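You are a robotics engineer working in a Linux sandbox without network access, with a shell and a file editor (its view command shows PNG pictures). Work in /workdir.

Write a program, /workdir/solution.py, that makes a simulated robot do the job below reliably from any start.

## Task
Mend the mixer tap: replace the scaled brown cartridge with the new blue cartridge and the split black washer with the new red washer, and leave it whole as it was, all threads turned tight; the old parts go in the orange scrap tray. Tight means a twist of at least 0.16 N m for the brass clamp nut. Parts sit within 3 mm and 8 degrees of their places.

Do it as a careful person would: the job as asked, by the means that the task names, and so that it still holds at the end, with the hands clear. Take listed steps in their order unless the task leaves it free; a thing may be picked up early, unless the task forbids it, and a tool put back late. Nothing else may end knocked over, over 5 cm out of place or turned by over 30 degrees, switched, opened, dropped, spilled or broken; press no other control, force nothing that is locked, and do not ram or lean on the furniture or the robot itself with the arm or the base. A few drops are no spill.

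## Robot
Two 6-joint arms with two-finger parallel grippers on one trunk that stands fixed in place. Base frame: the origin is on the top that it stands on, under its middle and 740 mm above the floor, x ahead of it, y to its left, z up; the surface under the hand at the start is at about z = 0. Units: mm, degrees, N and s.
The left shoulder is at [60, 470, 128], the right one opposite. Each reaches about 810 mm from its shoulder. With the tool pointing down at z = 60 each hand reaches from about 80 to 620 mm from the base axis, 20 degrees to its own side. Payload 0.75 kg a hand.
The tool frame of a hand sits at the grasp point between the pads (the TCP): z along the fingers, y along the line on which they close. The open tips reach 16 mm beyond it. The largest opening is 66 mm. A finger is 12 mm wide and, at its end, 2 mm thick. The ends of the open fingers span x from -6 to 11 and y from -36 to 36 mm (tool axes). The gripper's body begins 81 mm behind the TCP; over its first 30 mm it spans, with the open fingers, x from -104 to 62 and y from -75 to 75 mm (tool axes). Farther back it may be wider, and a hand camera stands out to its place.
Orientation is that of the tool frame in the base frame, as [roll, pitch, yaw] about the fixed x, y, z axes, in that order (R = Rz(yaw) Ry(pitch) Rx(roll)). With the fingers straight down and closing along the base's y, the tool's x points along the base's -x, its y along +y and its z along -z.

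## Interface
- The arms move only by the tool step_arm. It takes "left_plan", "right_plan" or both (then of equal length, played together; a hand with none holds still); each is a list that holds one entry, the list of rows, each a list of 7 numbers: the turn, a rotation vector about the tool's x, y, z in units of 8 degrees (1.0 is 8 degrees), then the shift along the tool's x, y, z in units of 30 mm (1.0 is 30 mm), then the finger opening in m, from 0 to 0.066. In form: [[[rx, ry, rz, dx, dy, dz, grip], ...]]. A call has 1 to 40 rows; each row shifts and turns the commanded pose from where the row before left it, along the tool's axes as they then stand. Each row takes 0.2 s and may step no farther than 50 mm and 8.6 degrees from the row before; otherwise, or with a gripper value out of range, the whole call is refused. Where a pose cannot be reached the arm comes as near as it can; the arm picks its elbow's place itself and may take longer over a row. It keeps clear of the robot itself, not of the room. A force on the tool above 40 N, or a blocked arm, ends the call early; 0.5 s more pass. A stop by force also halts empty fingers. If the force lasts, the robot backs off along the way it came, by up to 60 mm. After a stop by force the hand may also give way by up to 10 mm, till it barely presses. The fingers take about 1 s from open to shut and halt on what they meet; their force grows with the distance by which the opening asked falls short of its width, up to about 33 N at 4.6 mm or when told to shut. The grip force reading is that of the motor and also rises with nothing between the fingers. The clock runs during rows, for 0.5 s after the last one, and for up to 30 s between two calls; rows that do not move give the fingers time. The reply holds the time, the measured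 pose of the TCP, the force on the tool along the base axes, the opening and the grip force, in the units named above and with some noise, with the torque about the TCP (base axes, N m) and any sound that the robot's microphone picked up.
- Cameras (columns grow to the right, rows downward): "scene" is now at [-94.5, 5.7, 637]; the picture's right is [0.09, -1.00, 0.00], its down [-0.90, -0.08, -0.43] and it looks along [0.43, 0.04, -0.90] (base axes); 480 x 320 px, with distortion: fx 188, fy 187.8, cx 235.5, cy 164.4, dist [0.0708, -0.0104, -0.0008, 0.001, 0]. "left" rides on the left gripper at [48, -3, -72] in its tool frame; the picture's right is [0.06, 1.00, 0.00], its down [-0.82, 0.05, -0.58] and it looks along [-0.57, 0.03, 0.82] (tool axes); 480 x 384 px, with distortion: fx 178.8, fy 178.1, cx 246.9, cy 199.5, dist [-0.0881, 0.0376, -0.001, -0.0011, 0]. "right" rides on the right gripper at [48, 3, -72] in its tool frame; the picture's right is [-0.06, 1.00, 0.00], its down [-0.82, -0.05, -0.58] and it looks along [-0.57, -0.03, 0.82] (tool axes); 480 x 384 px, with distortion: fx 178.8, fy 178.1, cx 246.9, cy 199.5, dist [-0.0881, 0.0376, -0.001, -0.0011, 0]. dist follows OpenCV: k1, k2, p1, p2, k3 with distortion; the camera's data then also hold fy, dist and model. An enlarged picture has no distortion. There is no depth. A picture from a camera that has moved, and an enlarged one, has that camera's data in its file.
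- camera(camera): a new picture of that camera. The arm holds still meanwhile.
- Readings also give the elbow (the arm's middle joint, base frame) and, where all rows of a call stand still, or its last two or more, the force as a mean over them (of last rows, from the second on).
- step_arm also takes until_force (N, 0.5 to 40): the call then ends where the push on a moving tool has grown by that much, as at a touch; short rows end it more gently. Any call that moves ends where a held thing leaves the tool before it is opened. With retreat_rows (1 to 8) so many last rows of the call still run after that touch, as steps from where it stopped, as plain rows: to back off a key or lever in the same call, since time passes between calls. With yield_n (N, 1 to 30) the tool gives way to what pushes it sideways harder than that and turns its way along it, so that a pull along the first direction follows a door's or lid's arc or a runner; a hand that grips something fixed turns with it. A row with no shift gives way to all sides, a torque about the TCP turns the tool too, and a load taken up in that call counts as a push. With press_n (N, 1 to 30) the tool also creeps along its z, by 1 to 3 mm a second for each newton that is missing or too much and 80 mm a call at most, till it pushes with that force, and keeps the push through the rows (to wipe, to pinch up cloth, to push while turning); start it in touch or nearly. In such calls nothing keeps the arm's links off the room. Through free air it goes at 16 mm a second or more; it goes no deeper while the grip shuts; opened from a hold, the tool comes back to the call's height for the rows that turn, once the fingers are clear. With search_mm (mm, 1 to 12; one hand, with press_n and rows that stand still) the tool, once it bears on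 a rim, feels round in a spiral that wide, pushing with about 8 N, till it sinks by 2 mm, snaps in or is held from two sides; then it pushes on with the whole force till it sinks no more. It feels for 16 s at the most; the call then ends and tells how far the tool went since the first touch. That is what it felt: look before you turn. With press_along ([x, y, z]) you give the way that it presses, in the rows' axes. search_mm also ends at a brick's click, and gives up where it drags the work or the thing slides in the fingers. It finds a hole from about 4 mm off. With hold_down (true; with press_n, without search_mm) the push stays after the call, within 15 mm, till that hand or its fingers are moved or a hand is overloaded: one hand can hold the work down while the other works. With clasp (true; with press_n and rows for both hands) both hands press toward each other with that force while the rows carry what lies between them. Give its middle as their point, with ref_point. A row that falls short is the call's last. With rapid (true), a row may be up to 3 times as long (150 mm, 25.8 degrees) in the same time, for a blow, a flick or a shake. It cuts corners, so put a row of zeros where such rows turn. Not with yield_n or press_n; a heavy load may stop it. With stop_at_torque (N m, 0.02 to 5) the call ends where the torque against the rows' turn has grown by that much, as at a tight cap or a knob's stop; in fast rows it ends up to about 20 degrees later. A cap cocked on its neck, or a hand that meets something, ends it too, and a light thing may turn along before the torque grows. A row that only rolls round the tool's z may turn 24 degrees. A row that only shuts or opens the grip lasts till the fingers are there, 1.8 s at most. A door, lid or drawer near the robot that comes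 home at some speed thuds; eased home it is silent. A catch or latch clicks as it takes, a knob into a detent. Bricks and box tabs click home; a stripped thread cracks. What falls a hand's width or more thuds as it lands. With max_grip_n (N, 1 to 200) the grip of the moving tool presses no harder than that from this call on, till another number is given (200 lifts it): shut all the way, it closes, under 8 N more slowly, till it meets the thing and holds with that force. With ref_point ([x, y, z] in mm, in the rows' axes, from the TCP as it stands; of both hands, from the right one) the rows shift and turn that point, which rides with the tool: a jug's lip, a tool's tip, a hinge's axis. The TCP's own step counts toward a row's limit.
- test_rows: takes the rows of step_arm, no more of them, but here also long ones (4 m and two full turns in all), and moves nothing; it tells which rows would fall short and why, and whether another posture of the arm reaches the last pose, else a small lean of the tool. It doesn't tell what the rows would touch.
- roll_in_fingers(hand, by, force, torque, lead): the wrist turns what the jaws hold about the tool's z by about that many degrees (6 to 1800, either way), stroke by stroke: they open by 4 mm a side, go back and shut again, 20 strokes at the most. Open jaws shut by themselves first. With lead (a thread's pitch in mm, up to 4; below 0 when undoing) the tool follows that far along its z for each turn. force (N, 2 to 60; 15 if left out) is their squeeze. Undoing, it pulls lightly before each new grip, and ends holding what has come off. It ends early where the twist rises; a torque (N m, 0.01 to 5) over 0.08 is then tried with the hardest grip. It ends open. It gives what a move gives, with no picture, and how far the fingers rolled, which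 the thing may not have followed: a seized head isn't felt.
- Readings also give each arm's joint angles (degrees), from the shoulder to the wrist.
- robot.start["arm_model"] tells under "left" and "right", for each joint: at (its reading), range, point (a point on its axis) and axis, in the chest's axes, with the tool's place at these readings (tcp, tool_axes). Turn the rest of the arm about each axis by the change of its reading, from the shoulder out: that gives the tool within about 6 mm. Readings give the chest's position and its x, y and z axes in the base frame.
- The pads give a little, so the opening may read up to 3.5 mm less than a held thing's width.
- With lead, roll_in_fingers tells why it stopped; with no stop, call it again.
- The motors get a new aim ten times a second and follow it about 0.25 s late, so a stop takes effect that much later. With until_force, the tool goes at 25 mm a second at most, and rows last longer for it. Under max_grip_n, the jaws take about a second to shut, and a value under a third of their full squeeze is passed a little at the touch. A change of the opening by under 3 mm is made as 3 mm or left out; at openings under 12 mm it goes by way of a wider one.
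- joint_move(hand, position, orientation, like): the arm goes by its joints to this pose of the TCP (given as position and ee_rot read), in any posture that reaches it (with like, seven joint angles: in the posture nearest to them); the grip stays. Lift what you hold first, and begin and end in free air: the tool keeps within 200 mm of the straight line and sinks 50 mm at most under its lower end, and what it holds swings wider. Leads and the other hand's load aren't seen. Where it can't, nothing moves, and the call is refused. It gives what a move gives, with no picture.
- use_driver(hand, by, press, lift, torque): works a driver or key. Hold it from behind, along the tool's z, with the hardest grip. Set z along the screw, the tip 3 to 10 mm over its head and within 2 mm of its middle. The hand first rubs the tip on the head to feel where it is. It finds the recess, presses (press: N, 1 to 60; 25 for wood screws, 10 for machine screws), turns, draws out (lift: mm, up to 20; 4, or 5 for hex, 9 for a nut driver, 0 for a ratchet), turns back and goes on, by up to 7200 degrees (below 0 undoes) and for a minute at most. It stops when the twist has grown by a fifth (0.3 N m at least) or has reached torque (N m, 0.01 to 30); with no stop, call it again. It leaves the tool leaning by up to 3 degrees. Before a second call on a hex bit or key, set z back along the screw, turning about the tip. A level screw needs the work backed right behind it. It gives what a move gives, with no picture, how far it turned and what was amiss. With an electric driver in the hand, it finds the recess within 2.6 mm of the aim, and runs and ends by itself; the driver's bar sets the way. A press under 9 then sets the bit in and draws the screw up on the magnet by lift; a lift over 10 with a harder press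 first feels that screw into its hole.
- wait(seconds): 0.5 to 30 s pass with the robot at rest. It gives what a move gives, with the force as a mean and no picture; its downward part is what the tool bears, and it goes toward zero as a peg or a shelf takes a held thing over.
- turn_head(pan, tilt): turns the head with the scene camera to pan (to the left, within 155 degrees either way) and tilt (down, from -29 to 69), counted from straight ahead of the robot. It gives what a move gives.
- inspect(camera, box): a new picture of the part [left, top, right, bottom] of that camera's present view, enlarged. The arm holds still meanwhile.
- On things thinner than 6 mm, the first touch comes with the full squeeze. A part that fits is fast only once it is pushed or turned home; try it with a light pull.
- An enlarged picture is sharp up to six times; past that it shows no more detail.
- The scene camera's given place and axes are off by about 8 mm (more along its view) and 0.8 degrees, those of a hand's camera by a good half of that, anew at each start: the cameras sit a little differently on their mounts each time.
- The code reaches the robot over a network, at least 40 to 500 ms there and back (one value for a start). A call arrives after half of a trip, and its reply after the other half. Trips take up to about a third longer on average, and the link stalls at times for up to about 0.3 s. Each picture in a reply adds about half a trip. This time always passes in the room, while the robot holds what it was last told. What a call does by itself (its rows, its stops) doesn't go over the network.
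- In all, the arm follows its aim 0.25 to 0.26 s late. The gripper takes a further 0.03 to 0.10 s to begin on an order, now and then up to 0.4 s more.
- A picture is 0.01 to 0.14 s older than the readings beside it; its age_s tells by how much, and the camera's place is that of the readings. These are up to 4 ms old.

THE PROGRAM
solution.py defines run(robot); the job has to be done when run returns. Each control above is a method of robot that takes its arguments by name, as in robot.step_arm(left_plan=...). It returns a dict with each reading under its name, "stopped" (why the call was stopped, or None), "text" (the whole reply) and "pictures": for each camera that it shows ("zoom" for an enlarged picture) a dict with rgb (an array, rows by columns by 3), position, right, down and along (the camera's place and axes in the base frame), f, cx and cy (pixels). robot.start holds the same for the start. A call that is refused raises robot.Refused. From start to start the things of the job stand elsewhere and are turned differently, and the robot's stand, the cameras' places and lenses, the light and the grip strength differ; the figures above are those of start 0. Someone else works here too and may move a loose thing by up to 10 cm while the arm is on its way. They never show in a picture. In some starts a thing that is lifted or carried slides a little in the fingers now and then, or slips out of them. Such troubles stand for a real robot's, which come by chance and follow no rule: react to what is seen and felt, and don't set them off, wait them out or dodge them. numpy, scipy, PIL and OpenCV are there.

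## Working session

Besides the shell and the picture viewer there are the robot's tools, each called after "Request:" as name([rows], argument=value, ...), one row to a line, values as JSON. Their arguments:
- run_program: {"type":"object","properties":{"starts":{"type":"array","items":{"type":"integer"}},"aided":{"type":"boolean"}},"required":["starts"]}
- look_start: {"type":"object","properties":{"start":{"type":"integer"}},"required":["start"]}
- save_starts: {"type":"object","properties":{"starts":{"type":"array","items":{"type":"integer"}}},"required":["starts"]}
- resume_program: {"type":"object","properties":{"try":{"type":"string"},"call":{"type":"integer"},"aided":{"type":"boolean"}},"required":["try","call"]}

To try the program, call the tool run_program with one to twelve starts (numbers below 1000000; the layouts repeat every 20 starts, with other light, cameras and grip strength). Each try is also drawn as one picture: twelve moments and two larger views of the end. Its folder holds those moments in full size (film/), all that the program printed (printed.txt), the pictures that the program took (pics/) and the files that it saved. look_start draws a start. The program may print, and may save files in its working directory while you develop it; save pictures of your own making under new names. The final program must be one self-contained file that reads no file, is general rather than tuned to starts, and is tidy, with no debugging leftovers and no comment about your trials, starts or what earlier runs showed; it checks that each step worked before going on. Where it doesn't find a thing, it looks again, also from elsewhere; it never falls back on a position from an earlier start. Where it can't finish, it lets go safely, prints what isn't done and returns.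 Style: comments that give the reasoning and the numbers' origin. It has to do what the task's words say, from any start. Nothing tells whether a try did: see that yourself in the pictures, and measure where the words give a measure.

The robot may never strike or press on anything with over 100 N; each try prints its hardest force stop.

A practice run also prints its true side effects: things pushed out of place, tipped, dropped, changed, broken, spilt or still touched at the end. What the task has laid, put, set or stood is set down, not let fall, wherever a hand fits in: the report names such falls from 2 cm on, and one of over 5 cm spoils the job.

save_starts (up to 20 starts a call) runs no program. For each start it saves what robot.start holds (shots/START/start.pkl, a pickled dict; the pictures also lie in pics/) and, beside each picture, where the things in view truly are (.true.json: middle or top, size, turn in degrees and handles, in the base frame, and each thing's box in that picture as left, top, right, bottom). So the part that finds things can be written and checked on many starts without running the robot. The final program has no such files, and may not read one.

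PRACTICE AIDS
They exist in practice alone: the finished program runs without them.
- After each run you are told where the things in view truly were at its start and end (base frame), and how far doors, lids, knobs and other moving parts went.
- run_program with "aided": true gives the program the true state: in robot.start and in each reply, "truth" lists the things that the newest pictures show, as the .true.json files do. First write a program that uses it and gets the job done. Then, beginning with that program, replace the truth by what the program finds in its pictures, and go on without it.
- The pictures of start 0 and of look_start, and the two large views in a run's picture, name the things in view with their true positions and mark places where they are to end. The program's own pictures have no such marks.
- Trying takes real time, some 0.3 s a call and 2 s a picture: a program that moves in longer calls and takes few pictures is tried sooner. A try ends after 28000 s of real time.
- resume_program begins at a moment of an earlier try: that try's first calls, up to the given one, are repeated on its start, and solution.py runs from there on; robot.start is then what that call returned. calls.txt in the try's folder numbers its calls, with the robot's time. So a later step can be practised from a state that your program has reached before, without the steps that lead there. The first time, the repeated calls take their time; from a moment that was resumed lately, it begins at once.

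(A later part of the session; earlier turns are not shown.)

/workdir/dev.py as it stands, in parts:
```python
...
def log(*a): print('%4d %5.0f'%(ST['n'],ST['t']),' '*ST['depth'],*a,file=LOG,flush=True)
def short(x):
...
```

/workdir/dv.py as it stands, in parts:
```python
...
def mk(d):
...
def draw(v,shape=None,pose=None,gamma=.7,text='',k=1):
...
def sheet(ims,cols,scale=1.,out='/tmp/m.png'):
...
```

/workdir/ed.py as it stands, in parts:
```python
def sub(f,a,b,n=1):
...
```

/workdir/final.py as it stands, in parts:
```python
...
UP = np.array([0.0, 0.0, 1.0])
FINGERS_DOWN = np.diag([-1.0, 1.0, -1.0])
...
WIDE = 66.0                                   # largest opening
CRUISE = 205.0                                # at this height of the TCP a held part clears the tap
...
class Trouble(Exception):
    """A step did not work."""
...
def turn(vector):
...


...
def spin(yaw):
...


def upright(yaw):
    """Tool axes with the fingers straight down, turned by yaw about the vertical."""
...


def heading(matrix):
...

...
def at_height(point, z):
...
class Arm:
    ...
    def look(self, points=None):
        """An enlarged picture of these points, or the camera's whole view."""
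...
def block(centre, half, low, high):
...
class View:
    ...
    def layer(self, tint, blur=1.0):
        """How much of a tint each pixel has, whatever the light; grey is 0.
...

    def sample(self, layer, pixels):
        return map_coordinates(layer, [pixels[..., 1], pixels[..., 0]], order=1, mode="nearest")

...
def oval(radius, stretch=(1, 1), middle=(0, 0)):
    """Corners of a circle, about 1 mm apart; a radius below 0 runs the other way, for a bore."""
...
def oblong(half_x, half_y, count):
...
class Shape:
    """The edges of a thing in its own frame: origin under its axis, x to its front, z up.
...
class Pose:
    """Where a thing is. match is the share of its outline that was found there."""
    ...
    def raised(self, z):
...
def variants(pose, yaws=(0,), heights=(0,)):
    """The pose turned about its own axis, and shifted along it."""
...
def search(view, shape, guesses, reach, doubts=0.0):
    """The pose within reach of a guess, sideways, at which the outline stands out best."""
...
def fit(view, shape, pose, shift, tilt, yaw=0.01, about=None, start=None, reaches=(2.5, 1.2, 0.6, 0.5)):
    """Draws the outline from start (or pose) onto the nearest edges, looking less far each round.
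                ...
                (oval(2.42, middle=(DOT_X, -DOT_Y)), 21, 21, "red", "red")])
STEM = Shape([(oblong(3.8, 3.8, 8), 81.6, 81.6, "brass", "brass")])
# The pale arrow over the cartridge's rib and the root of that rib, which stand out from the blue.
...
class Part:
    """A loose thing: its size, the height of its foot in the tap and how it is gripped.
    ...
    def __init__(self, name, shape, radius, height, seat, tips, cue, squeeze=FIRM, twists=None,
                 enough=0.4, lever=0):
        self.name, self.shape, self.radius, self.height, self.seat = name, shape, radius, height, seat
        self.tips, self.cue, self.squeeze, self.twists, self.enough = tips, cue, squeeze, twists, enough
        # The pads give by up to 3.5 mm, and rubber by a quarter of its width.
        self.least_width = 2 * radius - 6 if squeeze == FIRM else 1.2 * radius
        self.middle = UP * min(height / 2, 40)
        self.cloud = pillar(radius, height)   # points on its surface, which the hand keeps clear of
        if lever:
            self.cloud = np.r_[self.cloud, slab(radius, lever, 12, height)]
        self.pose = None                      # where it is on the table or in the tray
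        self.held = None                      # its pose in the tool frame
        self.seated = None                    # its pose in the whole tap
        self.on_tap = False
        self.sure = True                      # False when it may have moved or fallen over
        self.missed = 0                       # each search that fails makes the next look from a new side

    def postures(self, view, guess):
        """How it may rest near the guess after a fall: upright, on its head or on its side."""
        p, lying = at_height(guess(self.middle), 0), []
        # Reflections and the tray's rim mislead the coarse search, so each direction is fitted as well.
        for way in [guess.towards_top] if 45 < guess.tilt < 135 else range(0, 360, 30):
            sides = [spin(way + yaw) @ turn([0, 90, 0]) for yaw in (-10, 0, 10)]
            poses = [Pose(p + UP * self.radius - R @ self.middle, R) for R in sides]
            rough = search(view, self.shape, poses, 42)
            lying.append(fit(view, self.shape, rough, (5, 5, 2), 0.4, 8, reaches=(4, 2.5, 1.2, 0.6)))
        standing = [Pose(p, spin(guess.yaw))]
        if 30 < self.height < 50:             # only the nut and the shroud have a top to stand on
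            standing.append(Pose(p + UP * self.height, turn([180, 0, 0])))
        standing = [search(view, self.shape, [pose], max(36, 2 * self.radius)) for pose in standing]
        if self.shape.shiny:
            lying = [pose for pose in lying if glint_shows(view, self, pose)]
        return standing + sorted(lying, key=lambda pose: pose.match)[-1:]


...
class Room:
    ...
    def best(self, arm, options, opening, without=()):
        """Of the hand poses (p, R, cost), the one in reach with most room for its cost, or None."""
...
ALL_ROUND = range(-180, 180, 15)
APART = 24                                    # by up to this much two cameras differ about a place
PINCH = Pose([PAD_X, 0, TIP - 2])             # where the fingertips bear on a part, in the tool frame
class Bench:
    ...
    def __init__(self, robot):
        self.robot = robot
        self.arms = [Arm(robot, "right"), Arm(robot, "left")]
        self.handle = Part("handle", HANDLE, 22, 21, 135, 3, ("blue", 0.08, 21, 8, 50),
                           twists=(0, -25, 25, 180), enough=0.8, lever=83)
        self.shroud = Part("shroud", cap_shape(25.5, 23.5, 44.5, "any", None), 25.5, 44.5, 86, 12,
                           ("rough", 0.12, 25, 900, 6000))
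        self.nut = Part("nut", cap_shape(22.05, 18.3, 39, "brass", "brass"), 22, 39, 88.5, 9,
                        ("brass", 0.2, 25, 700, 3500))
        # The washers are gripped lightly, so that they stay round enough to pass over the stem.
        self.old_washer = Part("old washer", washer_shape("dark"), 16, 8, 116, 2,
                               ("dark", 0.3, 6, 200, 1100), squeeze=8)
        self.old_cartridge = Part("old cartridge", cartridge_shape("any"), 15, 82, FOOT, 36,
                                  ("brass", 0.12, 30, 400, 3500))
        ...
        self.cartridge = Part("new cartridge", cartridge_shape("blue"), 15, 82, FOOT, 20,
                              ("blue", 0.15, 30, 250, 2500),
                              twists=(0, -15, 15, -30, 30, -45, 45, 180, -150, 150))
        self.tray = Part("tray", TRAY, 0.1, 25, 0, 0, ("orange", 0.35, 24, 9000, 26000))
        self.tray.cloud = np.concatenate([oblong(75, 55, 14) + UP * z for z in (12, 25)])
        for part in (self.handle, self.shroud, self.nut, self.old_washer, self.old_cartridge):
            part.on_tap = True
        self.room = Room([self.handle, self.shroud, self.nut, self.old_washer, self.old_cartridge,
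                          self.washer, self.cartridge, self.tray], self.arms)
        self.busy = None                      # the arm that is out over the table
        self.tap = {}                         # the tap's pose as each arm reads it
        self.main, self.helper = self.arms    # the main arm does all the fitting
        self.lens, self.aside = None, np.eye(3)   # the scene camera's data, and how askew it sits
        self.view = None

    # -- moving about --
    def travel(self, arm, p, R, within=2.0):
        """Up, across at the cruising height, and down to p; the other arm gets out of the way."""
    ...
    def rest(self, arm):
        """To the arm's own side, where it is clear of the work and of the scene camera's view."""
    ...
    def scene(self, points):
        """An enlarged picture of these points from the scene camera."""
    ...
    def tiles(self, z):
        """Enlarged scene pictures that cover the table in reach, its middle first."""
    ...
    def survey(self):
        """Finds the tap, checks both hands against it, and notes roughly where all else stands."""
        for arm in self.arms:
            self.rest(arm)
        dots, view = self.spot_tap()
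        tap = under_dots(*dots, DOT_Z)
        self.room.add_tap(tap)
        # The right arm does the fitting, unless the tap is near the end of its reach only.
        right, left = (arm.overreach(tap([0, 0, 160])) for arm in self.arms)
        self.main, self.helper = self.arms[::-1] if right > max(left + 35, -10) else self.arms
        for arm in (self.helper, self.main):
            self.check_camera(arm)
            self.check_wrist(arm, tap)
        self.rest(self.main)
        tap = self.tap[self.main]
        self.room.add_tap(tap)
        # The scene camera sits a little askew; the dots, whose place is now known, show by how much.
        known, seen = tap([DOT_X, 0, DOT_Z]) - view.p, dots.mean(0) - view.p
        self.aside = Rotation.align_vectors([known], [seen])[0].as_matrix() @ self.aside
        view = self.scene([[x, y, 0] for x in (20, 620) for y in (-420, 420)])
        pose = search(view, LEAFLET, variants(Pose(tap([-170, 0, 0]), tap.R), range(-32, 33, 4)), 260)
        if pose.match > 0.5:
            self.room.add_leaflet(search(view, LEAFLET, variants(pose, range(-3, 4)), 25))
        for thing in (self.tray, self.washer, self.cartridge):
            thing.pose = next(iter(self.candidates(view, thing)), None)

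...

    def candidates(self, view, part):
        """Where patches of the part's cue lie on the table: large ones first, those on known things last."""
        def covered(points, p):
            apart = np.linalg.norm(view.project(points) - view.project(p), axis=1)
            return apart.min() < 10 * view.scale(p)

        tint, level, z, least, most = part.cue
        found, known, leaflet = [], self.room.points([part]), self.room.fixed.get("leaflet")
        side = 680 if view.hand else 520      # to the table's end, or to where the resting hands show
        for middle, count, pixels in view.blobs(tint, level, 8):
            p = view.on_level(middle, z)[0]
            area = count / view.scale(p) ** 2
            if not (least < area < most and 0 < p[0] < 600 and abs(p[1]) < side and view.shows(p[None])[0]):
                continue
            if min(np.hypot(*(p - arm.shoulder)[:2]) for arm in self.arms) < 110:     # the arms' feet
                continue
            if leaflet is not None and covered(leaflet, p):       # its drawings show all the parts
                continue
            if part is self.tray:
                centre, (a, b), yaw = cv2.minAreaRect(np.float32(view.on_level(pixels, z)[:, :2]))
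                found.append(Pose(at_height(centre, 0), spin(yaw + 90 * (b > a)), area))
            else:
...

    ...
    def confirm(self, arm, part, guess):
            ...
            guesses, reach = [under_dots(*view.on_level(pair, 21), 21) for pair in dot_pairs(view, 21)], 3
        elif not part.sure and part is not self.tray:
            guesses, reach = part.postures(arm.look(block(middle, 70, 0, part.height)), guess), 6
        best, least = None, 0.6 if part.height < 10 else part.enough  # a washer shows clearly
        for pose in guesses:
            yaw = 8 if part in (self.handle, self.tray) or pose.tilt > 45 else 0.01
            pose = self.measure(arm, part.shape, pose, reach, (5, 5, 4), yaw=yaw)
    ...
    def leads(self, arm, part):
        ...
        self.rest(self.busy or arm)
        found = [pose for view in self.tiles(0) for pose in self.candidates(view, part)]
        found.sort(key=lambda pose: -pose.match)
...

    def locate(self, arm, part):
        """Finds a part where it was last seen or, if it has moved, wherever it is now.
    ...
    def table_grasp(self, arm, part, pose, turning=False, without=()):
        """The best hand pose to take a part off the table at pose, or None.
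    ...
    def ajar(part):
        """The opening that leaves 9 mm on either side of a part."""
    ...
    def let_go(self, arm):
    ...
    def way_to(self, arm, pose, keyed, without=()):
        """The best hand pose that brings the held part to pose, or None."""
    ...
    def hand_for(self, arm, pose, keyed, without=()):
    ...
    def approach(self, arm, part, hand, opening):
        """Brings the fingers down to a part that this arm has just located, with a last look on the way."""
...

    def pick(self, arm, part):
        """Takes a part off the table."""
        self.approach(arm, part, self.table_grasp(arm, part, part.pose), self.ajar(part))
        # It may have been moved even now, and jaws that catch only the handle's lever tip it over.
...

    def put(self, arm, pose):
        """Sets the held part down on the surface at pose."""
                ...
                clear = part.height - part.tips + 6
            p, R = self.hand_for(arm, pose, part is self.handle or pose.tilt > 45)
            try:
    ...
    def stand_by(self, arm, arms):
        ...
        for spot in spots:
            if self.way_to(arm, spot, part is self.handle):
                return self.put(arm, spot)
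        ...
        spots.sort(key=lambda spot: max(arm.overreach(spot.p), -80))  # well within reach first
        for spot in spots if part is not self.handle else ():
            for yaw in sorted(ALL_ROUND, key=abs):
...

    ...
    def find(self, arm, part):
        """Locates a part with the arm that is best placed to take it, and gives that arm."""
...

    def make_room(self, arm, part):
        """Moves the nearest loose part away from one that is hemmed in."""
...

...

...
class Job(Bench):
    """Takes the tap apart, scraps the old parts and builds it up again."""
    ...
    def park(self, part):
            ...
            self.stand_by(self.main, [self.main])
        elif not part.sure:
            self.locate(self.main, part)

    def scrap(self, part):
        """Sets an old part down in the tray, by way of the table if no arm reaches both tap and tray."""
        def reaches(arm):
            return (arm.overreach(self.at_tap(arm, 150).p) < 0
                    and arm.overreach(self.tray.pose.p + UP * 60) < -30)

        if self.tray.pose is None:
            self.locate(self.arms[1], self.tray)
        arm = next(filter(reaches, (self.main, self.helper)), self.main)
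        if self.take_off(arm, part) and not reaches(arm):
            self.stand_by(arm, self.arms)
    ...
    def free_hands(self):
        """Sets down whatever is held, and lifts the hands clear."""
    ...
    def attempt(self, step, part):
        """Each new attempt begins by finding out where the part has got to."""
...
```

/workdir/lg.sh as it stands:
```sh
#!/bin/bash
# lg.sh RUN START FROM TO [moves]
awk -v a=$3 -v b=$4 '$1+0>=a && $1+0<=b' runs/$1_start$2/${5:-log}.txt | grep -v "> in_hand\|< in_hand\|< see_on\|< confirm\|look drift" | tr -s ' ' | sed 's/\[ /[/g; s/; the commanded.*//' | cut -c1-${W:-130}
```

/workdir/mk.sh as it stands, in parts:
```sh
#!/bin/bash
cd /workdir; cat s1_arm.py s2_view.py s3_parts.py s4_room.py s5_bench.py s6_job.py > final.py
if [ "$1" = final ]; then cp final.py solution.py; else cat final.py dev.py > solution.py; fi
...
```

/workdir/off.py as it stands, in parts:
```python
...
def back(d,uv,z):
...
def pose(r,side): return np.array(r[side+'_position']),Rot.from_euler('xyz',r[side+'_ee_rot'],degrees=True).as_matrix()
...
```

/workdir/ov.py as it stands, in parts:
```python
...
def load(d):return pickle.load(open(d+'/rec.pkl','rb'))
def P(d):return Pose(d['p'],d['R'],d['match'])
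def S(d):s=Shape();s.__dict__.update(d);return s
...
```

```bash
cd /workdir && python3 - <<'E'
from ed import sub
sub('s2_view.py','''    def sample(self, layer, pixels):''','''    def compare(self, earlier):
        """Makes the tint "new", which is how much the brightness differs from an earlier picture's."""
        change = self.layer("light") - earlier.layer("light")
        change = np.abs(change - np.median(change))
        self.layers["new", 0.5] = cv2.morphologyEx(change, cv2.MORPH_CLOSE, np.ones((7, 7)))

    def sample(self, layer, pixels):''')
sub('s3_parts.py','''STEM = Shape(''','''# On its back it shows its hub, the square socket in that, and its lever.
UNDERSIDE = Shape([(oval(22), 21, 21, "any", "any"), (oblong(4.2, 4.2, 8), 21, 21, "any", "any")],
                  lines=[((24, 9 * y, 6), (82, 9 * y, 6), (0, y, 0), "any") for y in (-1, 1)]
                  + [((83, -7, 6), (83, 7, 6), (1, 0, 0), "any")], solids=[(0, 22, 0, 21)])
STEM = Shape(''')
sub('s3_parts.py','''        self.middle = UP * min(height / 2, 40)
''','''        self.middle, self.lever = UP * min(height / 2, 40), lever
''')
sub('s3_parts.py','''        # Reflections and the tray's rim''','''        pitch, height = (0, self.middle[2]) if self.lever else (90, self.radius)
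        # Reflections and the tray's rim''')
sub('s3_parts.py','''turn([0, 90, 0]) for yaw in (-10, 0, 10)]
            poses = [Pose(p + UP * self.radius - R''','''turn([0, pitch, 0]) for yaw in (-10, 0, 10)]
            poses = [Pose(p + UP * height - R''')
sub('s5_bench.py','''APART = 24''','''TABLE = [[x, y, 0] for x in (20, 620) for y in (-420, 420)]   # between the post and the arms' reach
APART = 24''')
sub('s5_bench.py','''        self.shroud = Part("shroud"''','''        self.upturned = Part("handle", UNDERSIDE, 22, 21, 135, 5, ("rough", 0.12, 12, 1200, 7000),
                             twists=(0, -25, 25, 180), enough=0.5, lever=83)
        self.shroud = Part("shroud"''')
sub('s5_bench.py','''self.washer, self.cartridge, self.tray], self.arms)''','''self.washer, self.cartridge, self.tray, self.upturned], self.arms)''')
sub('s5_bench.py','''        self.view = None
''','''        self.view = self.first_view = None
''')
sub('s5_bench.py','''        view = self.scene([[x, y, 0] for x in (20, 620) for y in (-420, 420)])
''','''        view = self.first_view = self.scene(TABLE)
''')
sub('s5_bench.py','''    def candidates(self, view, part):''','''    def candidates(self, view, part, cue=None):''')
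sub('s5_bench.py','''least, most = part.cue
''','''least, most = cue or part.cue
''')
sub('s5_bench.py','''yaw = 8 if part in (self.handle, self.tray) or pose.tilt > 45 else 0.01''','''yaw = 8 if part.lever or part is self.tray or pose.tilt > 45 else 0.01''')
sub('s5_bench.py','''        found = [pose for view in self.tiles(0)''','''        if part.cue[0] == "rough":            # chrome is the table's grey, but it was not there before
            view = self.scene(TABLE)
            view.compare(self.first_view)
            found = self.candidates(view, part, ("new", 0.05, 15, 500, 9000))
            yield from [pose for pose in found if pose.match > 0][:3]
        found = [pose for view in self.tiles(0)''')
sub('s5_bench.py','''    def pick(self, arm, part):
        """Takes a part off the table."""
        self.approach(arm, part, self.table_grasp(arm, part, part.pose), self.ajar(part))''','''    def pick(self, arm, part, hand=None):
        """Takes a part off the table."""
        self.approach(arm, part, hand or self.table_grasp(arm, part, part.pose), self.ajar(part))''')
sub('s5_bench.py','''self.hand_for(arm, pose, part is self.handle or pose.tilt > 45)''','''self.hand_for(arm, pose, part.lever or pose.tilt > 45)''')
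sub('s5_bench.py','''if self.way_to(arm, spot, part is self.handle):''','''if self.way_to(arm, spot, part.lever):''')
sub('s5_bench.py','''for spot in spots if part is not self.handle else ():''','''for spot in () if part.lever else spots:''')
sub('s5_bench.py','''    def make_room(self, arm, part):''','''    def turn_over(self, part):
        """Tips the handle over the rear edge of its hub, and gives the pose in which it should end.

        The hand takes it leaning 41 degrees over the lever, and opens leaning 80 degrees the other
        way, as low as its camera allows. The handle balances at about 110.
        """
        def over_lever(pose):
            R = upright(pose.yaw) @ turn([0, 41, 0])
            return self.room.best(arm, [(pose([0, 0, 9]) - R @ PINCH.p, R, 0)], WIDE, [part])

        arm = self.find(self.main, part)
        spots = [(rank, spot) for pose in variants(self.tap[arm], range(0, 360, 30))
                 for rank, spot in enumerate(self.room.spots(part, [arm], pose))]
        spots.sort(key=lambda pair: pair[0])
        if not over_lever(part.pose):
            self.pick(arm, part)
            better = (spot for _, spot in spots if over_lever(spot) and self.way_to(arm, spot, True))
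            self.put(arm, next(better, spots[0][1]))
            self.locate(arm, part)
        options = []
        for rank, spot in spots:
            R = upright(spot.yaw + 180) @ turn([0, -80, 0])
            options.append((spot.p + UP * 55 - R @ PINCH.p, R, rank))
        first, last = over_lever(part.pose), self.room.best(arm, options, WIDE, [part])
        if first is None or last is None:
            raise Trouble("there is no room to turn the handle over")
        self.pick(arm, part, first)
        # By way of the upright pose, so that the wrist does not pass through straight.
        above = at_height(last[0], CRUISE), upright(heading(last[1] @ FINGERS_DOWN))
        self.travel(arm, *above, 6)
        self.travel(arm, *last)
        self.let_go(arm)
        self.travel(arm, *above, 6)
        return Pose(at_height(last[0], 0), spin(arm.yaw + 180))

    def make_room(self, arm, part):''')
sub('s6_job.py','''        elif not part.sure:
            self.locate(self.main, part)

    def scrap''','''        elif not part.sure:
            last = part.pose
            try:
                self.locate(self.main, part)
            except Trouble:
                if part is not self.handle:
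                    raise
                # Its dots show nowhere, so it may have fallen on its back.
                self.upturned.pose, self.upturned.sure = self.upturned.pose or last, False
                part.pose = self.turn_over(self.upturned)
                self.locate(self.main, part)

    def scrap''')
E
cat > dev5.py <<'E'


def flip_test(self):
    self.attempt(self.survey,None)
    self.attempt(self.park,self.handle)
    for k in range(2):
        try:
            guess=self.turn_over(self.handle)
            log('!! FLIPPED',short(guess))
            self.handle.pose=None if k else guess;self.handle.sure=False
            self.attempt(self.park,self.handle)
            log('!! RIGHTED',short(self.handle.pose))
        except Trouble as e:
            log('!! FLIP fail',e);self.free_hands()
    for a in self.arms:self.rest(a)
Job.run=flip_test
E
./mk.sh; cat final.py dev.py dev5.py > solution.py; awk 'length>110' final.py
```

```text
(no output)
```

Request:
run_program(starts=[0,3,6], aided=true)

```text
start 0: the program ran to its end; ended at 145 s after 126 calls; force stops 0; side effects: none; picture: runs/062_start0/film.png
truly, at the start (base frame, mm): new blue cartridge middle [202.0, -143.0, 41.0], turned 46.0 degrees; new red washer middle [108.0, -177.0, 4.0], turned 168.0 degrees; chrome shroud middle [230.0, 0.0, 108.0], turned -90.0 degrees; mixer handle middle [199.0, 0.0, 145.0], turned -90.0 degrees; scrap tray top [151.0, 247.0, 4.0], turned -124.0 degrees; leaflet middle [530.0, -131.0, 133.0], turned -79.0 degrees; orange scrap tray middle [151.0, 247.0, 13.0], turned -124.0 degrees
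truly, at the end (base frame, mm): new blue cartridge middle [202.0, -143.0, 41.0], turned 46.0 degrees; new red washer middle [108.0, -177.0, 4.0], turned 168.0 degrees; chrome shroud middle [230.0, 0.0, 108.0], turned -90.0 degrees; mixer handle middle [229.0, -235.0, 11.0], turned -90.0 degrees; scaled brown cartridge middle [229.0, 0.0, 107.0], turned -90.0 degrees; scrap tray top [151.0, 247.0, 4.0], turned -124.0 degrees; orange scrap tray middle [151.0, 247.0, 13.0], turned -124.0 degrees; leaflet middle [530.0, -131.0, 133.0], turned -79.0 degrees

start 3: the program ran to its end; ended at 366 s after 242 calls; force stops 0; side effects: none; picture: runs/062_start3/film.png
truly, at the start (base frame, mm): new blue cartridge middle [299.0, -272.0, 41.0], turned -156.0 degrees; new red washer middle [184.0, -147.0, 4.0], turned 82.0 degrees; chrome shroud middle [330.0, -50.0, 108.0], turned -90.0 degrees; mixer handle middle [299.0, -50.0, 145.0], turned -90.0 degrees; scrap tray top [185.0, 193.0, 4.0], turned -94.0 degrees; orange scrap tray middle [185.0, 193.0, 13.0], turned -94.0 degrees; leaflet middle [622.0, -69.0, 133.0], turned -78.0 degrees
truly, at the end (base frame, mm): new blue cartridge middle [299.0, -272.0, 41.0], turned -156.0 degrees; new red washer middle [184.0, -147.0, 4.0], turned 82.0 degrees; chrome shroud middle [330.0, -50.0, 108.0], turned -90.0 degrees; mixer handle middle [144.0, -254.0, 11.0], turned -83.0 degrees; scaled brown cartridge middle [328.0, -50.0, 107.0], turned -90.0 degrees; scrap tray top [185.0, 193.0, 4.0], turned -94.0 degrees; orange scrap tray middle [185.0, 193.0, 13.0], turned -94.0 degrees

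start 6: the program ran to its end; ended at 378 s after 273 calls; force stops 0; side effects: none; picture: runs/062_start6/film.png
truly, at the start (base frame, mm): new blue cartridge middle [141.0, -213.0, 41.0], turned 115.0 degrees; new red washer middle [216.0, -268.0, 4.0], turned -72.0 degrees; chrome shroud middle [180.0, -50.0, 108.0], turned -90.0 degrees; mixer handle middle [149.0, -50.0, 145.0], turned -90.0 degrees; scrap tray top [147.0, 260.0, 4.0], turned -95.0 degrees; leaflet middle [459.0, -134.0, 133.0], turned -72.0 degrees; orange scrap tray middle [147.0, 260.0, 13.0], turned -95.0 degrees
truly, at the end (base frame, mm): new blue cartridge middle [141.0, -213.0, 41.0], turned 115.0 degrees; new red washer middle [216.0, -268.0, 4.0], turned -72.0 degrees; chrome shroud middle [180.0, -50.0, 108.0], turned -90.0 degrees; mixer handle middle [314.0, -367.0, 11.0], turned 18.0 degrees; scaled brown cartridge middle [179.0, -50.0, 107.0], turned -90.0 degrees; scrap tray top [147.0, 260.0, 4.0], turned -95.0 degrees; orange scrap tray middle [147.0, 260.0, 13.0], turned -95.0 degrees; leaflet middle [459.0, -134.0, 133.0], turned -72.0 degrees
```

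```bash
cd /workdir && for s in 0 3 6; do echo == $s; awk '$1>60' runs/062_start$s/log.txt | grep "!!\|turn_over\|T mixer\|STOP\|HEARD\|confirm\|Traceback" | tr -s ' ' | sed 's/\[ /[/g; s/mixer handle//' | cut -c1-100 | head -42; done
```

```text
== 0
 61 79 T  [229.0, -233.0, 11.0] y -91.0 t 0 [0.0, 21.0]
 62 79 < confirm P[260.8 -237.7 -0.6] y179 t0.0 m1.00
 74 90 T  [228.0, -232.0, 42.0] y -92.0 t 0 [31.0, 53.0]
 76 93 T  [228.0, -239.0, 199.0] y -90.0 t 1 [188.0, 210.0]
 88 107 > confirm r handle P[260.4 -239.2 -0.0] y-180 t0.0 m0.00
 90 109 T  [228.0, -235.0, 11.0] y -90.0 t 0 [0.0, 21.0]
 91 109 < confirm P[260.5 -238.6 -0.5] y-180 t0.0 m1.00
 91 109 !! turn_over Trouble there is no room to turn the handle over
 91 109 !! FLIP fail there is no room to turn the handle over
 93 112 > turn_over handle
 93 112 > confirm r handle P[260.5 -238.6 -0.5] y-180 t0.0 m1.00
 95 112 < confirm P[260.3 -238.7 -0.6] y-179 t0.0 m1.00
 104 120 T  [228.0, -234.0, 11.0] y -89.0 t 0 [0.0, 22.0]
 106 122 T  [227.0, -233.0, 41.0] y -89.0 t 0 [30.0, 52.0]
 108 124 T  [227.0, -238.0, 197.0] y -90.0 t 1 [186.0, 208.0]
 120 139 > confirm r handle P[260.2 -239.4 -0.0] y180 t0.0 m0.00
 122 141 T  [229.0, -235.0, 11.0] y -90.0 t 0 [0.0, 21.0]
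 123 141 < confirm P[260.5 -238.9 -0.5] y180 t0.0 m1.00
 123 141 !! turn_over Trouble there is no room to turn the handle over
 123 141 !! FLIP fail there is no room to turn the handle over
== 3
 62 76 T  [154.0, -253.0, 11.0] y -89.0 t 0 [0.0, 21.0]
 63 76 < confirm P[177.9 -246.7 -0.8] y-180 t0.0 m1.00
 73 92 T  [154.0, -252.0, 11.0] y -89.0 t 0 [0.0, 21.0]
 82 113 < turn_over P[166.8 -249.9 0.0] y180 t0.0 m0.00
 82 113 !! FLIPPED P[166.8 -249.9 0.0] y180 t0.0 m0.00
 83 114 > confirm r handle P[166.8 -249.9 0.0] y180 t0.0 m0.00
 84 114 T  [139.0, -245.0, 11.0] y 90.0 t 180 [0.0, 21.0]
 98 126 > confirm r handle P[196.8 165.3 0.0] y0 t0.0 m0.00
 101 135 > confirm r handle P[152.9 168.2 0.0] y0 t0.0 m0.00
 103 136 > confirm l handle P[201.0 229.2 0.0] y0 t0.0 m0.00
 106 148 > confirm l handle P[157.1 232.0 0.0] y0 t0.0 m0.00
 116 162 > confirm l handle P[228.8 392.7 0.0] y180 t0.0 m37.16
 118 164 > confirm l handle P[342.2 328.1 0.0] y180 t0.0 m34.16
 120 166 !! locate Trouble the handle is not in sight
 120 166 > turn_over handle
 120 166 > confirm r handle P[166.8 -249.9 0.0] y180 t0.0 m0.00
 125 169 < confirm P[164.4 -239.7 -4.1] y-180 t0.0 m0.65
 144 207 < turn_over P[166.8 -249.9 0.0] y180 t0.0 m0.00
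 145 209 > confirm r handle P[166.8 -249.9 0.0] y180 t0.0 m0.00
 146 209 T  [143.0, -240.0, 11.0] y -83.0 t 0 [0.0, 21.0]
 147 209 < confirm P[166.9 -231.0 -0.9] y-173 t0.0 m1.00
 147 209 !! RIGHTED P[166.9 -231.0 -0.9] y-173 t0.0 m1.00
 147 209 > turn_over handle
 147 209 > confirm r handle P[166.9 -231.0 -0.9] y-173 t0.0 m1.00
 150 210 < confirm P[166.6 -231.1 -0.6] y-173 t0.0 m1.00
 169 247 < turn_over P[166.8 -249.9 0.0] y-180 t0.0 m0.00
 169 247 !! FLIPPED P[166.8 -249.9 0.0] y-180 t0.0 m0.00
 172 251 T  [139.0, -251.0, 11.0] y 87.0 t 180 [0.0, 21.0]
 185 263 > confirm r handle P[196.8 165.3 0.0] y0 t0.0 m0.00
 188 272 > confirm r handle P[152.9 168.2 0.0] y0 t0.0 m0.00
 190 273 > confirm l handle P[201.0 229.2 0.0] y0 t0.0 m0.00
 194 285 > confirm l handle P[157.1 232.0 0.0] y0 t0.0 m0.00
 204 302 !! locate Trouble the handle is not in sight
 204 302 > turn_over handle
 211 320 > confirm r handle P[135.7 -238.9 0.0] y180 t0.0 m5111.01
 215 321 < confirm P[162.9 -247.9 -5.0] y178 t0.0 m0.61
 238 363 < turn_over P[166.8 -249.9 0.0] y180 t0.0 m0.00
 239 364 > confirm r handle P[166.8 -249.9 0.0] y180 t0.0 m0.00
 240 364 T  [144.0, -254.0, 11.0] y -83.0 t 0 [0.0, 21.0]
 241 364 < confirm P[167.9 -245.1 -0.7] y-174 t0.0 m1.00
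 241 364 !! RIGHTED P[167.9 -245.1 -0.7] y-174 t0.0 m1.00
== 6
 61 75 < confirm P[289.2 -367.9 0.1] y-180 t0.0 m1.00
 72 86 T  [261.0, -370.0, 41.0] y -89.0 t 0 [30.0, 52.0]
 75 90 T  [277.0, -377.0, 196.0] y -30.0 t 1 [184.0, 207.0]
 86 103 > confirm r handle P[291.0 -350.4 0.0] y-120 t0.0 m0.00
 88 105 T  [278.0, -376.0, 11.0] y -29.0 t 0 [0.0, 21.0]
 89 105 < confirm P[291.0 -349.4 0.0] y-119 t0.0 m1.00
 104 123 T  [277.0, -376.0, 11.0] y -28.0 t 0 [0.0, 21.0]
 113 145 < turn_over P[310.0 -333.2 0.0] y-90 t0.0 m0.00
 113 145 !! FLIPPED P[310.0 -333.2 0.0] y-90 t0.0 m0.00
 114 146 > confirm r handle P[310.0 -333.2 0.0] y-90 t0.0 m0.00
 115 146 T  [295.0, -364.0, 11.0] y -175.0 t 180 [0.0, 21.0]
 129 160 > confirm r handle P[2.9 -32.7 0.0] y180 t0.0 m-38.63
 131 165 > confirm l handle P[165.5 217.5 0.0] y0 t0.0 m0.00
 134 174 > confirm l handle P[121.7 221.6 0.0] y0 t0.0 m0.00
 136 175 > confirm l handle P[171.4 281.3 0.0] y0 t0.0 m0.00
 138 176 > confirm l handle P[127.6 285.3 0.0] y0 t0.0 m0.00
 147 191 !! locate Trouble the handle is not in sight
 147 191 > turn_over handle
 147 191 > confirm r handle P[310.0 -333.2 0.0] y-90 t0.0 m0.00
 152 195 < confirm P[291.6 -333.0 -6.3] y-83 t0.0 m0.58
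 171 216 T  [297.0, -364.0, 11.0] y -180.0 t 180 [0.0, 21.0]
 180 237 < turn_over P[310.0 -333.2 0.0] y-90 t0.0 m0.00
 181 238 > confirm r handle P[310.0 -333.2 0.0] y-90 t0.0 m0.00
 182 238 T  [317.0, -362.0, 11.0] y 21.0 t 0 [0.0, 21.0]
 183 238 < confirm P[304.9 -333.9 0.2] y-69 t0.0 m1.00
 183 238 !! RIGHTED P[304.9 -333.9 0.2] y-69 t0.0 m1.00
 183 238 > turn_over handle
 183 238 > confirm r handle P[304.9 -333.9 0.2] y-69 t0.0 m1.00
 186 240 < confirm P[305.3 -333.9 0.1] y-69 t0.0 m1.00
 199 257 T  [316.0, -362.0, 11.0] y 22.0 t 0 [0.0, 21.0]
 208 277 < turn_over P[310.0 -333.2 0.0] y-91 t0.0 m0.00
 208 277 !! FLIPPED P[310.0 -333.2 0.0] y-91 t0.0 m0.00
 211 282 T  [321.0, -363.0, 11.0] y 177.0 t 180 [0.0, 21.0]
 224 294 > confirm l handle P[165.5 217.5 0.0] y0 t0.0 m0.00
 226 301 > confirm l handle P[121.7 221.6 0.0] y0 t0.0 m0.00
 228 302 > confirm l handle P[171.4 281.3 0.0] y0 t0.0 m0.00
 230 304 > confirm l handle P[127.6 285.3 0.0] y0 t0.0 m0.00
 239 320 !! locate Trouble the handle is not in sight
 239 320 > turn_over handle
 246 337 > confirm r handle P[308.5 -351.0 0.0] y180 t0.0 m4411.22
 250 339 < confirm P[322.1 -331.8 -5.0] y-91 t0.0 m0.58
 260 353 T  [322.0, -364.0, 11.0] y 176.0 t 180 [0.0, 21.0]
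```

```bash
cd /workdir && ./lg.sh 062 6 246 273 | cut -c1-120 | tail -22; python3 - <<'E'
from ov import *
ims=[]
for d in ('runs/062_start3','runs/062_start6'):
    for k,r in enumerate(load(d)):
        if len(r['shape']['lines'])==3 and r['pose']['match']>0.45 and r['v']['f']>500:
            ims.append(draw(mk(r['v']),S(r['shape']),P(r['pose']),text='%s #%d %.2f %s'%(d[-1],k,r['pose']['match'],r['path'].split('/')[-1][:22])))
print(len(ims));sheet(ims[::max(1,len(ims)//6)][:6],3,0.9)
E
```

```text
 248 339 fit#52 s0.62 P[321.0 -331.9 -2.6] y-109 t0.1 m0.46 d [1.1 -0.1 -2.6] rot [-0.0 0.1 1.1]
 248 339 fit#53 s0.75 P[321.4 -331.9 -3.3] y-91 t0.1 m0.62 d [1.4 0.0 -3.3] rot [0.1 -0.0 -1.2]
 248 339 fit#54 s0.59 P[321.1 -331.9 -2.6] y-71 t0.1 m0.41 d [1.1 -0.1 -2.6] rot [-0.0 0.0 -0.9]
 248 339 fit#55 s0.56 P[320.6 -332.0 -0.7] y-20 t0.0 m0.49 d [0.7 -0.2 -0.7] rot [0.0 0.0 -0.4]
 249 339 fit#56 s0.49 P[321.4 -331.7 -3.3] y178 t0.1 m0.43 d [1.0 1.2 -3.3] rot [0.0 0.1 -1.9]
 250 339 fit#57 s0.67 P[322.2 -331.8 -5.0] y-91 t0.1 m0.58 d [0.8 0.0 -1.6] rot [-0.1 -0.0 -0.2]
 250 339 < locate r
 250 339 > pick r handle ([321.9 -343.4 12.5] R-91)
 250 339 > approach r handle ([321.9 -343.4 12.5] R-91) 62
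 254 348 fit#58 s0.82 P[330.1 -332.2 2.2] y-93 t0.2 m0.70 d [7.9 -0.4 7.1] rot [-0.2 0.1 -1.7]
 258 352 fit#59 s0.86 P[329.9 -332.1 2.5] y-93 t0.4 m0.59 d [-0.2 0.1 0.3] rot [-0.1 -0.4 0.0]
 259 353 shut r 43.1 at [330.7 -344.2 19.5] yaw -92
 260 353 T mixer handle [322.0, -364.0, 11.0] y 176.0 t 180 [0.0, 21.0]
 260 353 fit#60 s0.70 P[331.1 -332.3 2.0] y-94 t0.2 m0.83 d [0.0 -0.1 -0.2] rot [-0.1 -0.0 -1.0]
 269 374 < turn_over P[310.0 -333.2 0.0] y-90 t0.0 m0.00
 269 374 > locate r handle
 270 375 > confirm r handle P[310.0 -333.2 0.0] y-90 t0.0 m0.00
 271 375 T mixer handle [314.0, -367.0, 11.0] y 18.0 t 0 [0.0, 21.0]
 272 375 fit#61 s1.00 P[303.5 -338.2 0.2] y-72 t0.0 m1.00 d [-0.0 0.0 0.2] rot [0.0 -0.0 -0.2]
 272 375 < locate r
 272 375 !! RIGHTED P[303.5 -338.2 0.2] y-72 t0.0 m1.00
 273 378 END real 372
36
```

View /tmp/m.png

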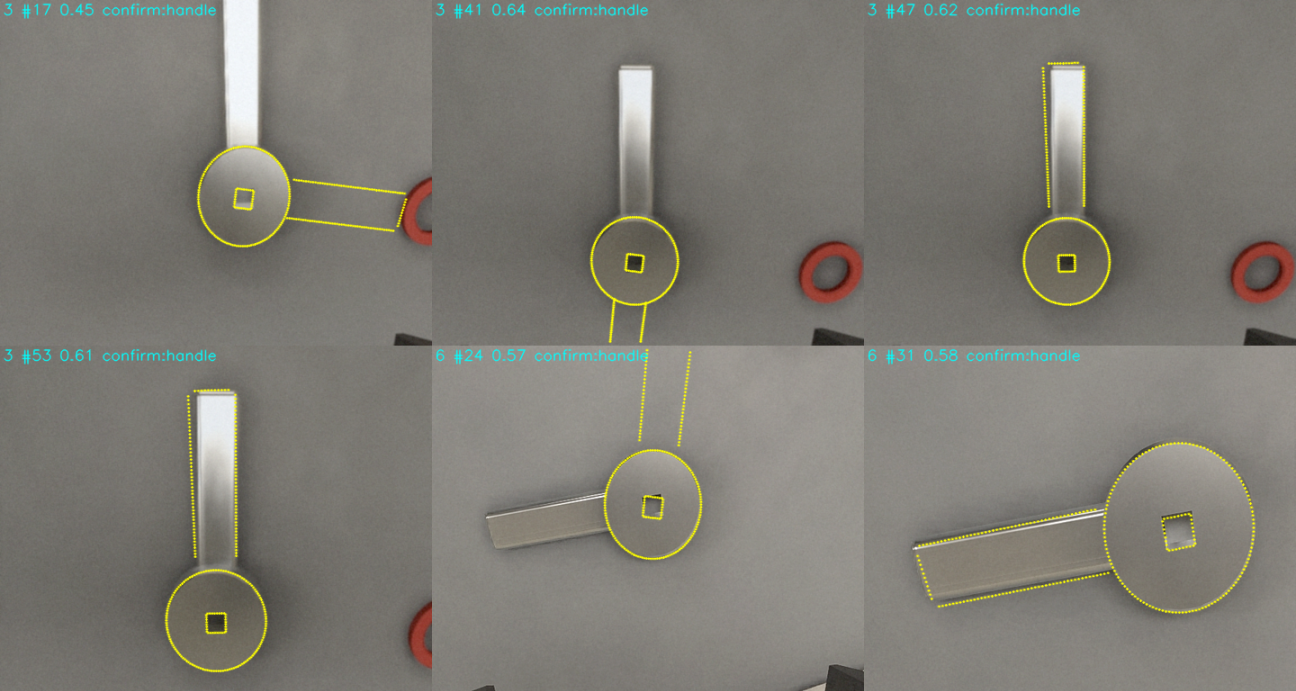

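```bash
cd /workdir && cat > /tmp/u1.py <<'E'
import sys;sys.path.insert(0,'/workdir')
from ov import *
R_=[]
for d in ('runs/062_start3','runs/062_start6'):
    for k,r in enumerate(load(d)):
        if len(r['shape']['lines'])==3 and r['pose']['match']>0.55 and r.get('opt') and r['guess']['p'].tolist()!=r['start']['p'].tolist(): R_.append((d[-1],k,r))
print([(a,k) for a,k,_ in R_])
def U(h,z,L,s=4.2):return Shape([(oval(22), 21, 21, "any", "any"), (oblong(s,s, 8), 21, 21, "any", "any")],lines=[((24, h * y, z), (L-2, h * y, z), (0, y, 0), "any") for y in (-1, 1)]+ [((L, -6, z), (L, 6, z), (1, 0, 0), "any")], solids=[(0, 22, 0, 21)])
V=[(mk(r['v']),P(r['pose'])) for _,_,r in R_]
for h in (7,7.5,8,8.5):
  for z in (3,5,7):
    m=[fit(v,U(h,z,83),p,(5,5,4),0.4,8) for v,p in V]
    print(h,z,np.round([x.match for x in m],2).tolist(),round(np.mean([x.match for x in m]),2),np.round([x.p[2] for x in m]).tolist())
E
python3 /tmp/u1.py 2>&1 | cut -c1-220; grep -n "no room" -B14 runs/062_start0/log.txt | head -30 | cut -c1-130
```

```text
[('3', 26), ('3', 27), ('3', 28), ('3', 29), ('3', 30), ('3', 53), ('3', 55), ('3', 56), ('3', 57), ('6', 31), ('6', 32), ('6', 33), ('6', 34), ('6', 57), ('6', 58), ('6', 60)]
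7 3 [0.64, 0.59, 0.64, 0.67, 0.71, 0.58, 0.64, 0.65, 0.71, 0.53, 0.69, 0.81, 0.62, 0.54, 0.68, 0.87] 0.66 [-3.0, -4.0, -9.0, -9.0, -8.0, -5.0, -9.0, -8.0, -8.0, -6.0, 1.0, 2.0, 2.0, -6.0, 1.0, 2.0]
7 5 [0.64, 0.66, 0.6, 0.72, 0.73, 0.59, 0.64, 0.7, 0.71, 0.5, 0.69, 0.87, 0.62, 0.55, 0.68, 0.87] 0.67 [-4.0, -4.0, -9.0, -8.0, -8.0, -5.0, -10.0, -8.0, -8.0, -6.0, 1.0, 2.0, 2.0, -5.0, 3.0, 2.0]
7 7 [0.63, 0.65, 0.69, 0.71, 0.75, 0.6, 0.69, 0.74, 0.75, 0.71, 0.72, 0.87, 0.64, 0.61, 0.69, 0.86] 0.71 [-5.0, -5.0, -9.0, -9.0, -8.0, -5.0, -9.0, -8.0, -8.0, -6.0, 2.0, 2.0, 2.0, -6.0, 3.0, 2.0]
7.5 3 [0.82, 0.81, 0.77, 0.69, 0.71, 0.8, 0.76, 0.76, 0.69, 0.57, 0.75, 0.76, 0.66, 0.57, 0.64, 0.74] 0.72 [-3.0, -4.0, -9.0, -9.0, -8.0, -5.0, -9.0, -8.0, -8.0, -6.0, 1.0, 1.0, 2.0, -5.0, 1.0, 2.0]
7.5 5 [0.81, 0.82, 0.81, 0.72, 0.72, 0.8, 0.77, 0.71, 0.69, 0.59, 0.75, 0.74, 0.66, 0.59, 0.75, 0.71] 0.73 [-4.0, -4.0, -9.0, -8.0, -8.0, -5.0, -10.0, -8.0, -8.0, -6.0, 1.0, 1.0, 2.0, -5.0, 3.0, 2.0]
7.5 7 [0.82, 0.83, 0.83, 0.76, 0.78, 0.8, 0.78, 0.74, 0.72, 0.63, 0.65, 0.81, 0.68, 0.7, 0.79, 0.69] 0.75 [-5.0, -5.0, -9.0, -9.0, -8.0, -5.0, -9.0, -8.0, -8.0, -6.0, 2.0, 2.0, 2.0, -6.0, 3.0, 2.0]
8 3 [0.86, 0.83, 0.71, 0.75, 0.73, 0.67, 0.74, 0.74, 0.69, 0.6, 0.69, 0.78, 0.64, 0.57, 0.79, 0.77] 0.72 [-7.0, -7.0, -10.0, -9.0, -8.0, -5.0, -10.0, -8.0, -8.0, -6.0, 1.0, 1.0, 2.0, -5.0, 1.0, 2.0]
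8 5 [0.82, 0.8, 0.69, 0.76, 0.74, 0.69, 0.7, 0.7, 0.7, 0.67, 0.74, 0.75, 0.68, 0.67, 0.65, 0.81] 0.72 [-8.0, -8.0, -10.0, -8.0, -8.0, -5.0, -10.0, -8.0, -8.0, -6.0, 1.0, 1.0, 2.0, -5.0, 3.0, 2.0]
8 7 [0.79, 0.65, 0.7, 0.75, 0.76, 0.67, 0.69, 0.74, 0.76, 0.73, 0.75, 0.75, 0.78, 0.73, 0.71, 0.75] 0.73 [-8.0, -5.0, -9.0, -9.0, -8.0, -5.0, -9.0, -8.0, -8.0, -6.0, 2.0, 2.0, 2.0, -5.0, 3.0, 2.0]
8.5 3 [0.69, 0.73, 0.68, 0.75, 0.77, 0.74, 0.66, 0.76, 0.72, 0.67, 0.72, 0.73, 0.75, 0.56, 0.75, 0.78] 0.72 [-7.0, -7.0, -9.0, -9.0, -8.0, -5.0, -10.0, -8.0, -8.0, -6.0, 1.0, 1.0, 2.0, -7.0, 2.0, 2.0]
8.5 5 [0.61, 0.66, 0.67, 0.72, 0.71, 0.55, 0.63, 0.71, 0.67, 0.72, 0.73, 0.74, 0.73, 0.58, 0.79, 0.77] 0.69 [-4.0, -4.0, -9.0, -9.0, -8.0, -5.0, -10.0, -8.0, -8.0, -6.0, 1.0, 1.0, 2.0, -7.0, 2.0, 2.0]
8.5 7 [0.59, 0.64, 0.71, 0.67, 0.66, 0.55, 0.69, 0.67, 0.65, 0.58, 0.71, 0.75, 0.7, 0.62, 0.77, 0.75] 0.67 [-5.0, -5.0, -9.0, -9.0, -8.0, -5.0, -9.0, -8.0, -8.0, -6.0, 1.0, 2.0, 2.0, -5.0, 3.0, 2.0]
71-  76    93     fit#13 s1.00 P[ 260.9 -242.0  187.5] y-180 t0.1 m1.00 d [0.1 0.1 0.3] rot [-0.1  0.1 -0.1]
72-  76    93    < in_hand P[ 260.9 -242.0  187.5] y-180 t0.1 m1.00
73-  79    97    push 0 to [ 262.5 -240.1   24.0] err [ 0.7 -0.0 -0.2] F [-0.9  0.8  4.8] op 42.8
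74-  80    98    push 0 to [ 262.5 -240.1   22.0] err [0.7 0.2 0.7] F [0.2 0.5 4.8] op 42.8
75-  81    99    push 0 to [ 262.5 -240.1   20.0] err [0.3 0.1 0.2] F [-0.1  2.2  4.8] op 42.8
76-  82   100    push 0 to [ 262.5 -240.1   18.0] err [0.2 0.4 0.1] F [ 0.2 -0.2  4.4] op 42.8
77-  83   101    push 0 to [ 262.5 -240.1   16.0] err [0.3 0.7 1.3] F [-0.1  0.9  8.6] op 42.8
78-  84   102    push 0 to [ 262.5 -240.1   14.0] err [0.4 0.7 2.9] F [-1.9 -1.9 19.7] op 42.8
79-  87   106   > locate r handle
80-  88   107    > confirm r handle P[ 260.4 -239.2   -0.0] y-180 t0.0 m0.00
81-  90   109         T mixer handle [228.0, -235.0, 11.0] y -90.0 t 0 [0.0, 21.0]
82-  91   109     fit#14 s1.00 P[ 260.5 -238.6   -0.5] y-180 t0.0 m1.00 d [ 0.1 -0.2 -0.5] rot [-0.0  0.0  0.5]
83-  91   109    < confirm P[ 260.5 -238.6   -0.5] y-180 t0.0 m1.00
84-  91   109   < locate r
85:  91   109   !! turn_over Trouble there is no room to turn the handle over
86:  91   109  !! FLIP fail there is no room to turn the handle over
--
110- 108   124     fit#20 s1.00 P[ 259.7 -241.2  185.9] y-180 t0.4 m1.00 d [-0.1 -0.2  0.3] rot [-0.2 -0.1 -0.1]
111- 108   124    < in_hand P[ 259.7 -241.2  185.9] y-180 t0.4 m1.00
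112- 111   128    push 0 to [ 263.2 -240.2   24.2] err [ 0.1  0.1 -0.6] F [-0.7  1.2  4.7] op 42.8
113- 112   129    push 0 to [ 263.2 -240.2   22.2] err [-0.3 -0.4 -0.3] F [-0.7 -0.4  3.4] op 42.8
114- 113   130    push 0 to [ 263.2 -240.2   20.2] err [-0.0  0.1  0.1] F [ 1.0 -0.2  3.6] op 42.8
115- 114   132    push 0 to [ 263.2 -240.2   18.2] err [ 0.3  0.4 -0.2] F [0.8 0.7 4.2] op 42.8
116- 115   132    push 0 to [ 263.2 -240.2   16.2] err [0.2 0.5 1.2] F [ 1.3  1.3 10.8] op 42.8
117- 116   134    push 0 to [ 263.2 -240.2   14.2] err [0.2 0.5 2.9] F [-1.9 -2.7 16.4] op 42.9
118- 119   137   > locate r handle
119- 120   139    > confirm r handle P[ 260.2 -239.4   -0.0] y180 t0.0 m0.00
120- 122   141         T mixer handle [229.0, -235.0, 11.0] y -90.0 t 0 [0.0, 21.0]
121- 123   141     fit#21 s1.00 P[ 260.5 -238.9   -0.5] y180 t0.0 m1.00 d [ 0.2  0.2 -0.5] rot [-0.0  0.0  0.3]
122- 123   141    < confirm P[ 260.5 -238.9   -0.5] y180 t0.0 m1.00
```

```bash
cd /workdir && for s in 3 6; do grep -A1 "> approach" runs/062_start$s/log.txt | grep fit | tr -s ' ' | cut -c1-70; done; python3 - <<'E'
from ed import sub
sub('s3_parts.py','''UNDERSIDE = Shape([(oval(22), 21, 21, "any", "any"), (oblong(4.2, 4.2, 8), 21, 21, "any", "any")],
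                  lines=[((24, 9 * y, 6), (82, 9 * y, 6), (0, y, 0), "any") for y in (-1, 1)]
                  + [((83, -7, 6), (83, 7, 6), (1, 0, 0), "any")], solids=[(0, 22, 0, 21)])
''','''HUB = Shape([(oval(21.6), 21, 21, "any", "any")])
UNDERSIDE = Shape(HUB.walls + [(oblong(4.1, 4.1, 8), 21, 21, "any", "any")], solids=[(0, 22, 0, 21)],
                  lines=[((24, 7.5 * y, 7), (80, 7.5 * y, 7), (0, y, 0), "any") for y in (-1, 1)])
''')
sub('s3_parts.py','''        pitch, height = (0, self.middle[2]) if self.lever else (90, self.radius)
''','')
sub('s3_parts.py','''turn([0, pitch, 0]) for yaw in (-10, 0, 10)]
            poses = [Pose(p + UP * height - R''','''turn([0, 90, 0]) for yaw in (-10, 0, 10)]
            poses = [Pose(p + UP * self.radius - R''')
sub('s5_bench.py','''        elif not part.sure and part is not self.tray:
''','''        elif part is self.upturned:           # first its hub, then the way in which its lever points
            hub = search(arm.look(block(guess.p, 75, 0, 21)), HUB, [guess], 55)
            view = arm.look(block(hub.p, 85, 0, 21))
            guesses, reach = [search(view, part.shape, variants(hub, range(0, 360, 3)), 4)], 3
        elif not part.sure and part is not self.tray:
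''')
sub('s5_bench.py','''        def over_lever(pose):
            R = upright(pose.yaw) @ turn([0, 41, 0])''','''        def over_lever(pose, pitch=41):
            R = upright(pose.yaw) @ turn([0, pitch, 0])''')
sub('s5_bench.py','''        if not over_lever(part.pose):
            self.pick(arm, part)
            better = (spot for _, spot in spots if over_lever(spot) and self.way_to(arm, spot, True))
''','''        if not over_lever(part.pose):         # a better place leaves 5 degrees and 10 mm to spare
            self.pick(arm, part)
            better = (spot for _, spot in spots if over_lever(spot.raised(10), 46) and over_lever(spot)
                      and self.way_to(arm, spot, True))
''')
E
./mk.sh; cat final.py dev.py dev5.py > solution.py; awk 'length>110' final.py
```

```text
 67 86 fit#9 s0.96 P[ 174.9 -253.1 -5.2] y-180 t0.0 m1.00 d [-3.0 -6.4
 129 181 fit#28 s0.68 P[ 161.3 -245.9 -9.2] y-179 t0.3 m0.69 d [-3.1 -
 154 220 fit#33 s0.94 P[ 163.7 -237.5 -5.3] y-173 t0.0 m1.00 d [-2.9 -
 219 333 fit#55 s0.73 P[ 160.7 -254.1 -9.4] y178 t0.2 m0.63 d [-2.3 -6
 64 78 fit#9 s1.00 P[ 289.7 -369.8 0.3] y-180 t0.0 m1.00 d [ 0.5 -1.8 
 93 114 fit#15 s1.00 P[ 299.3 -350.2 3.9] y-119 t0.0 m1.00 d [ 8.3 -0.
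 156 204 fit#32 s0.80 P[ 299.3 -331.5 0.9] y-83 t0.0 m0.72 d [7.7 1.5 
 190 250 fit#37 s1.00 P[ 312.3 -331.9 4.8] y-69 t0.0 m1.00 d [7.0 1.9 
 254 348 fit#58 s0.82 P[ 330.1 -332.2 2.2] y-93 t0.2 m0.70 d [ 7.9 -0.
```

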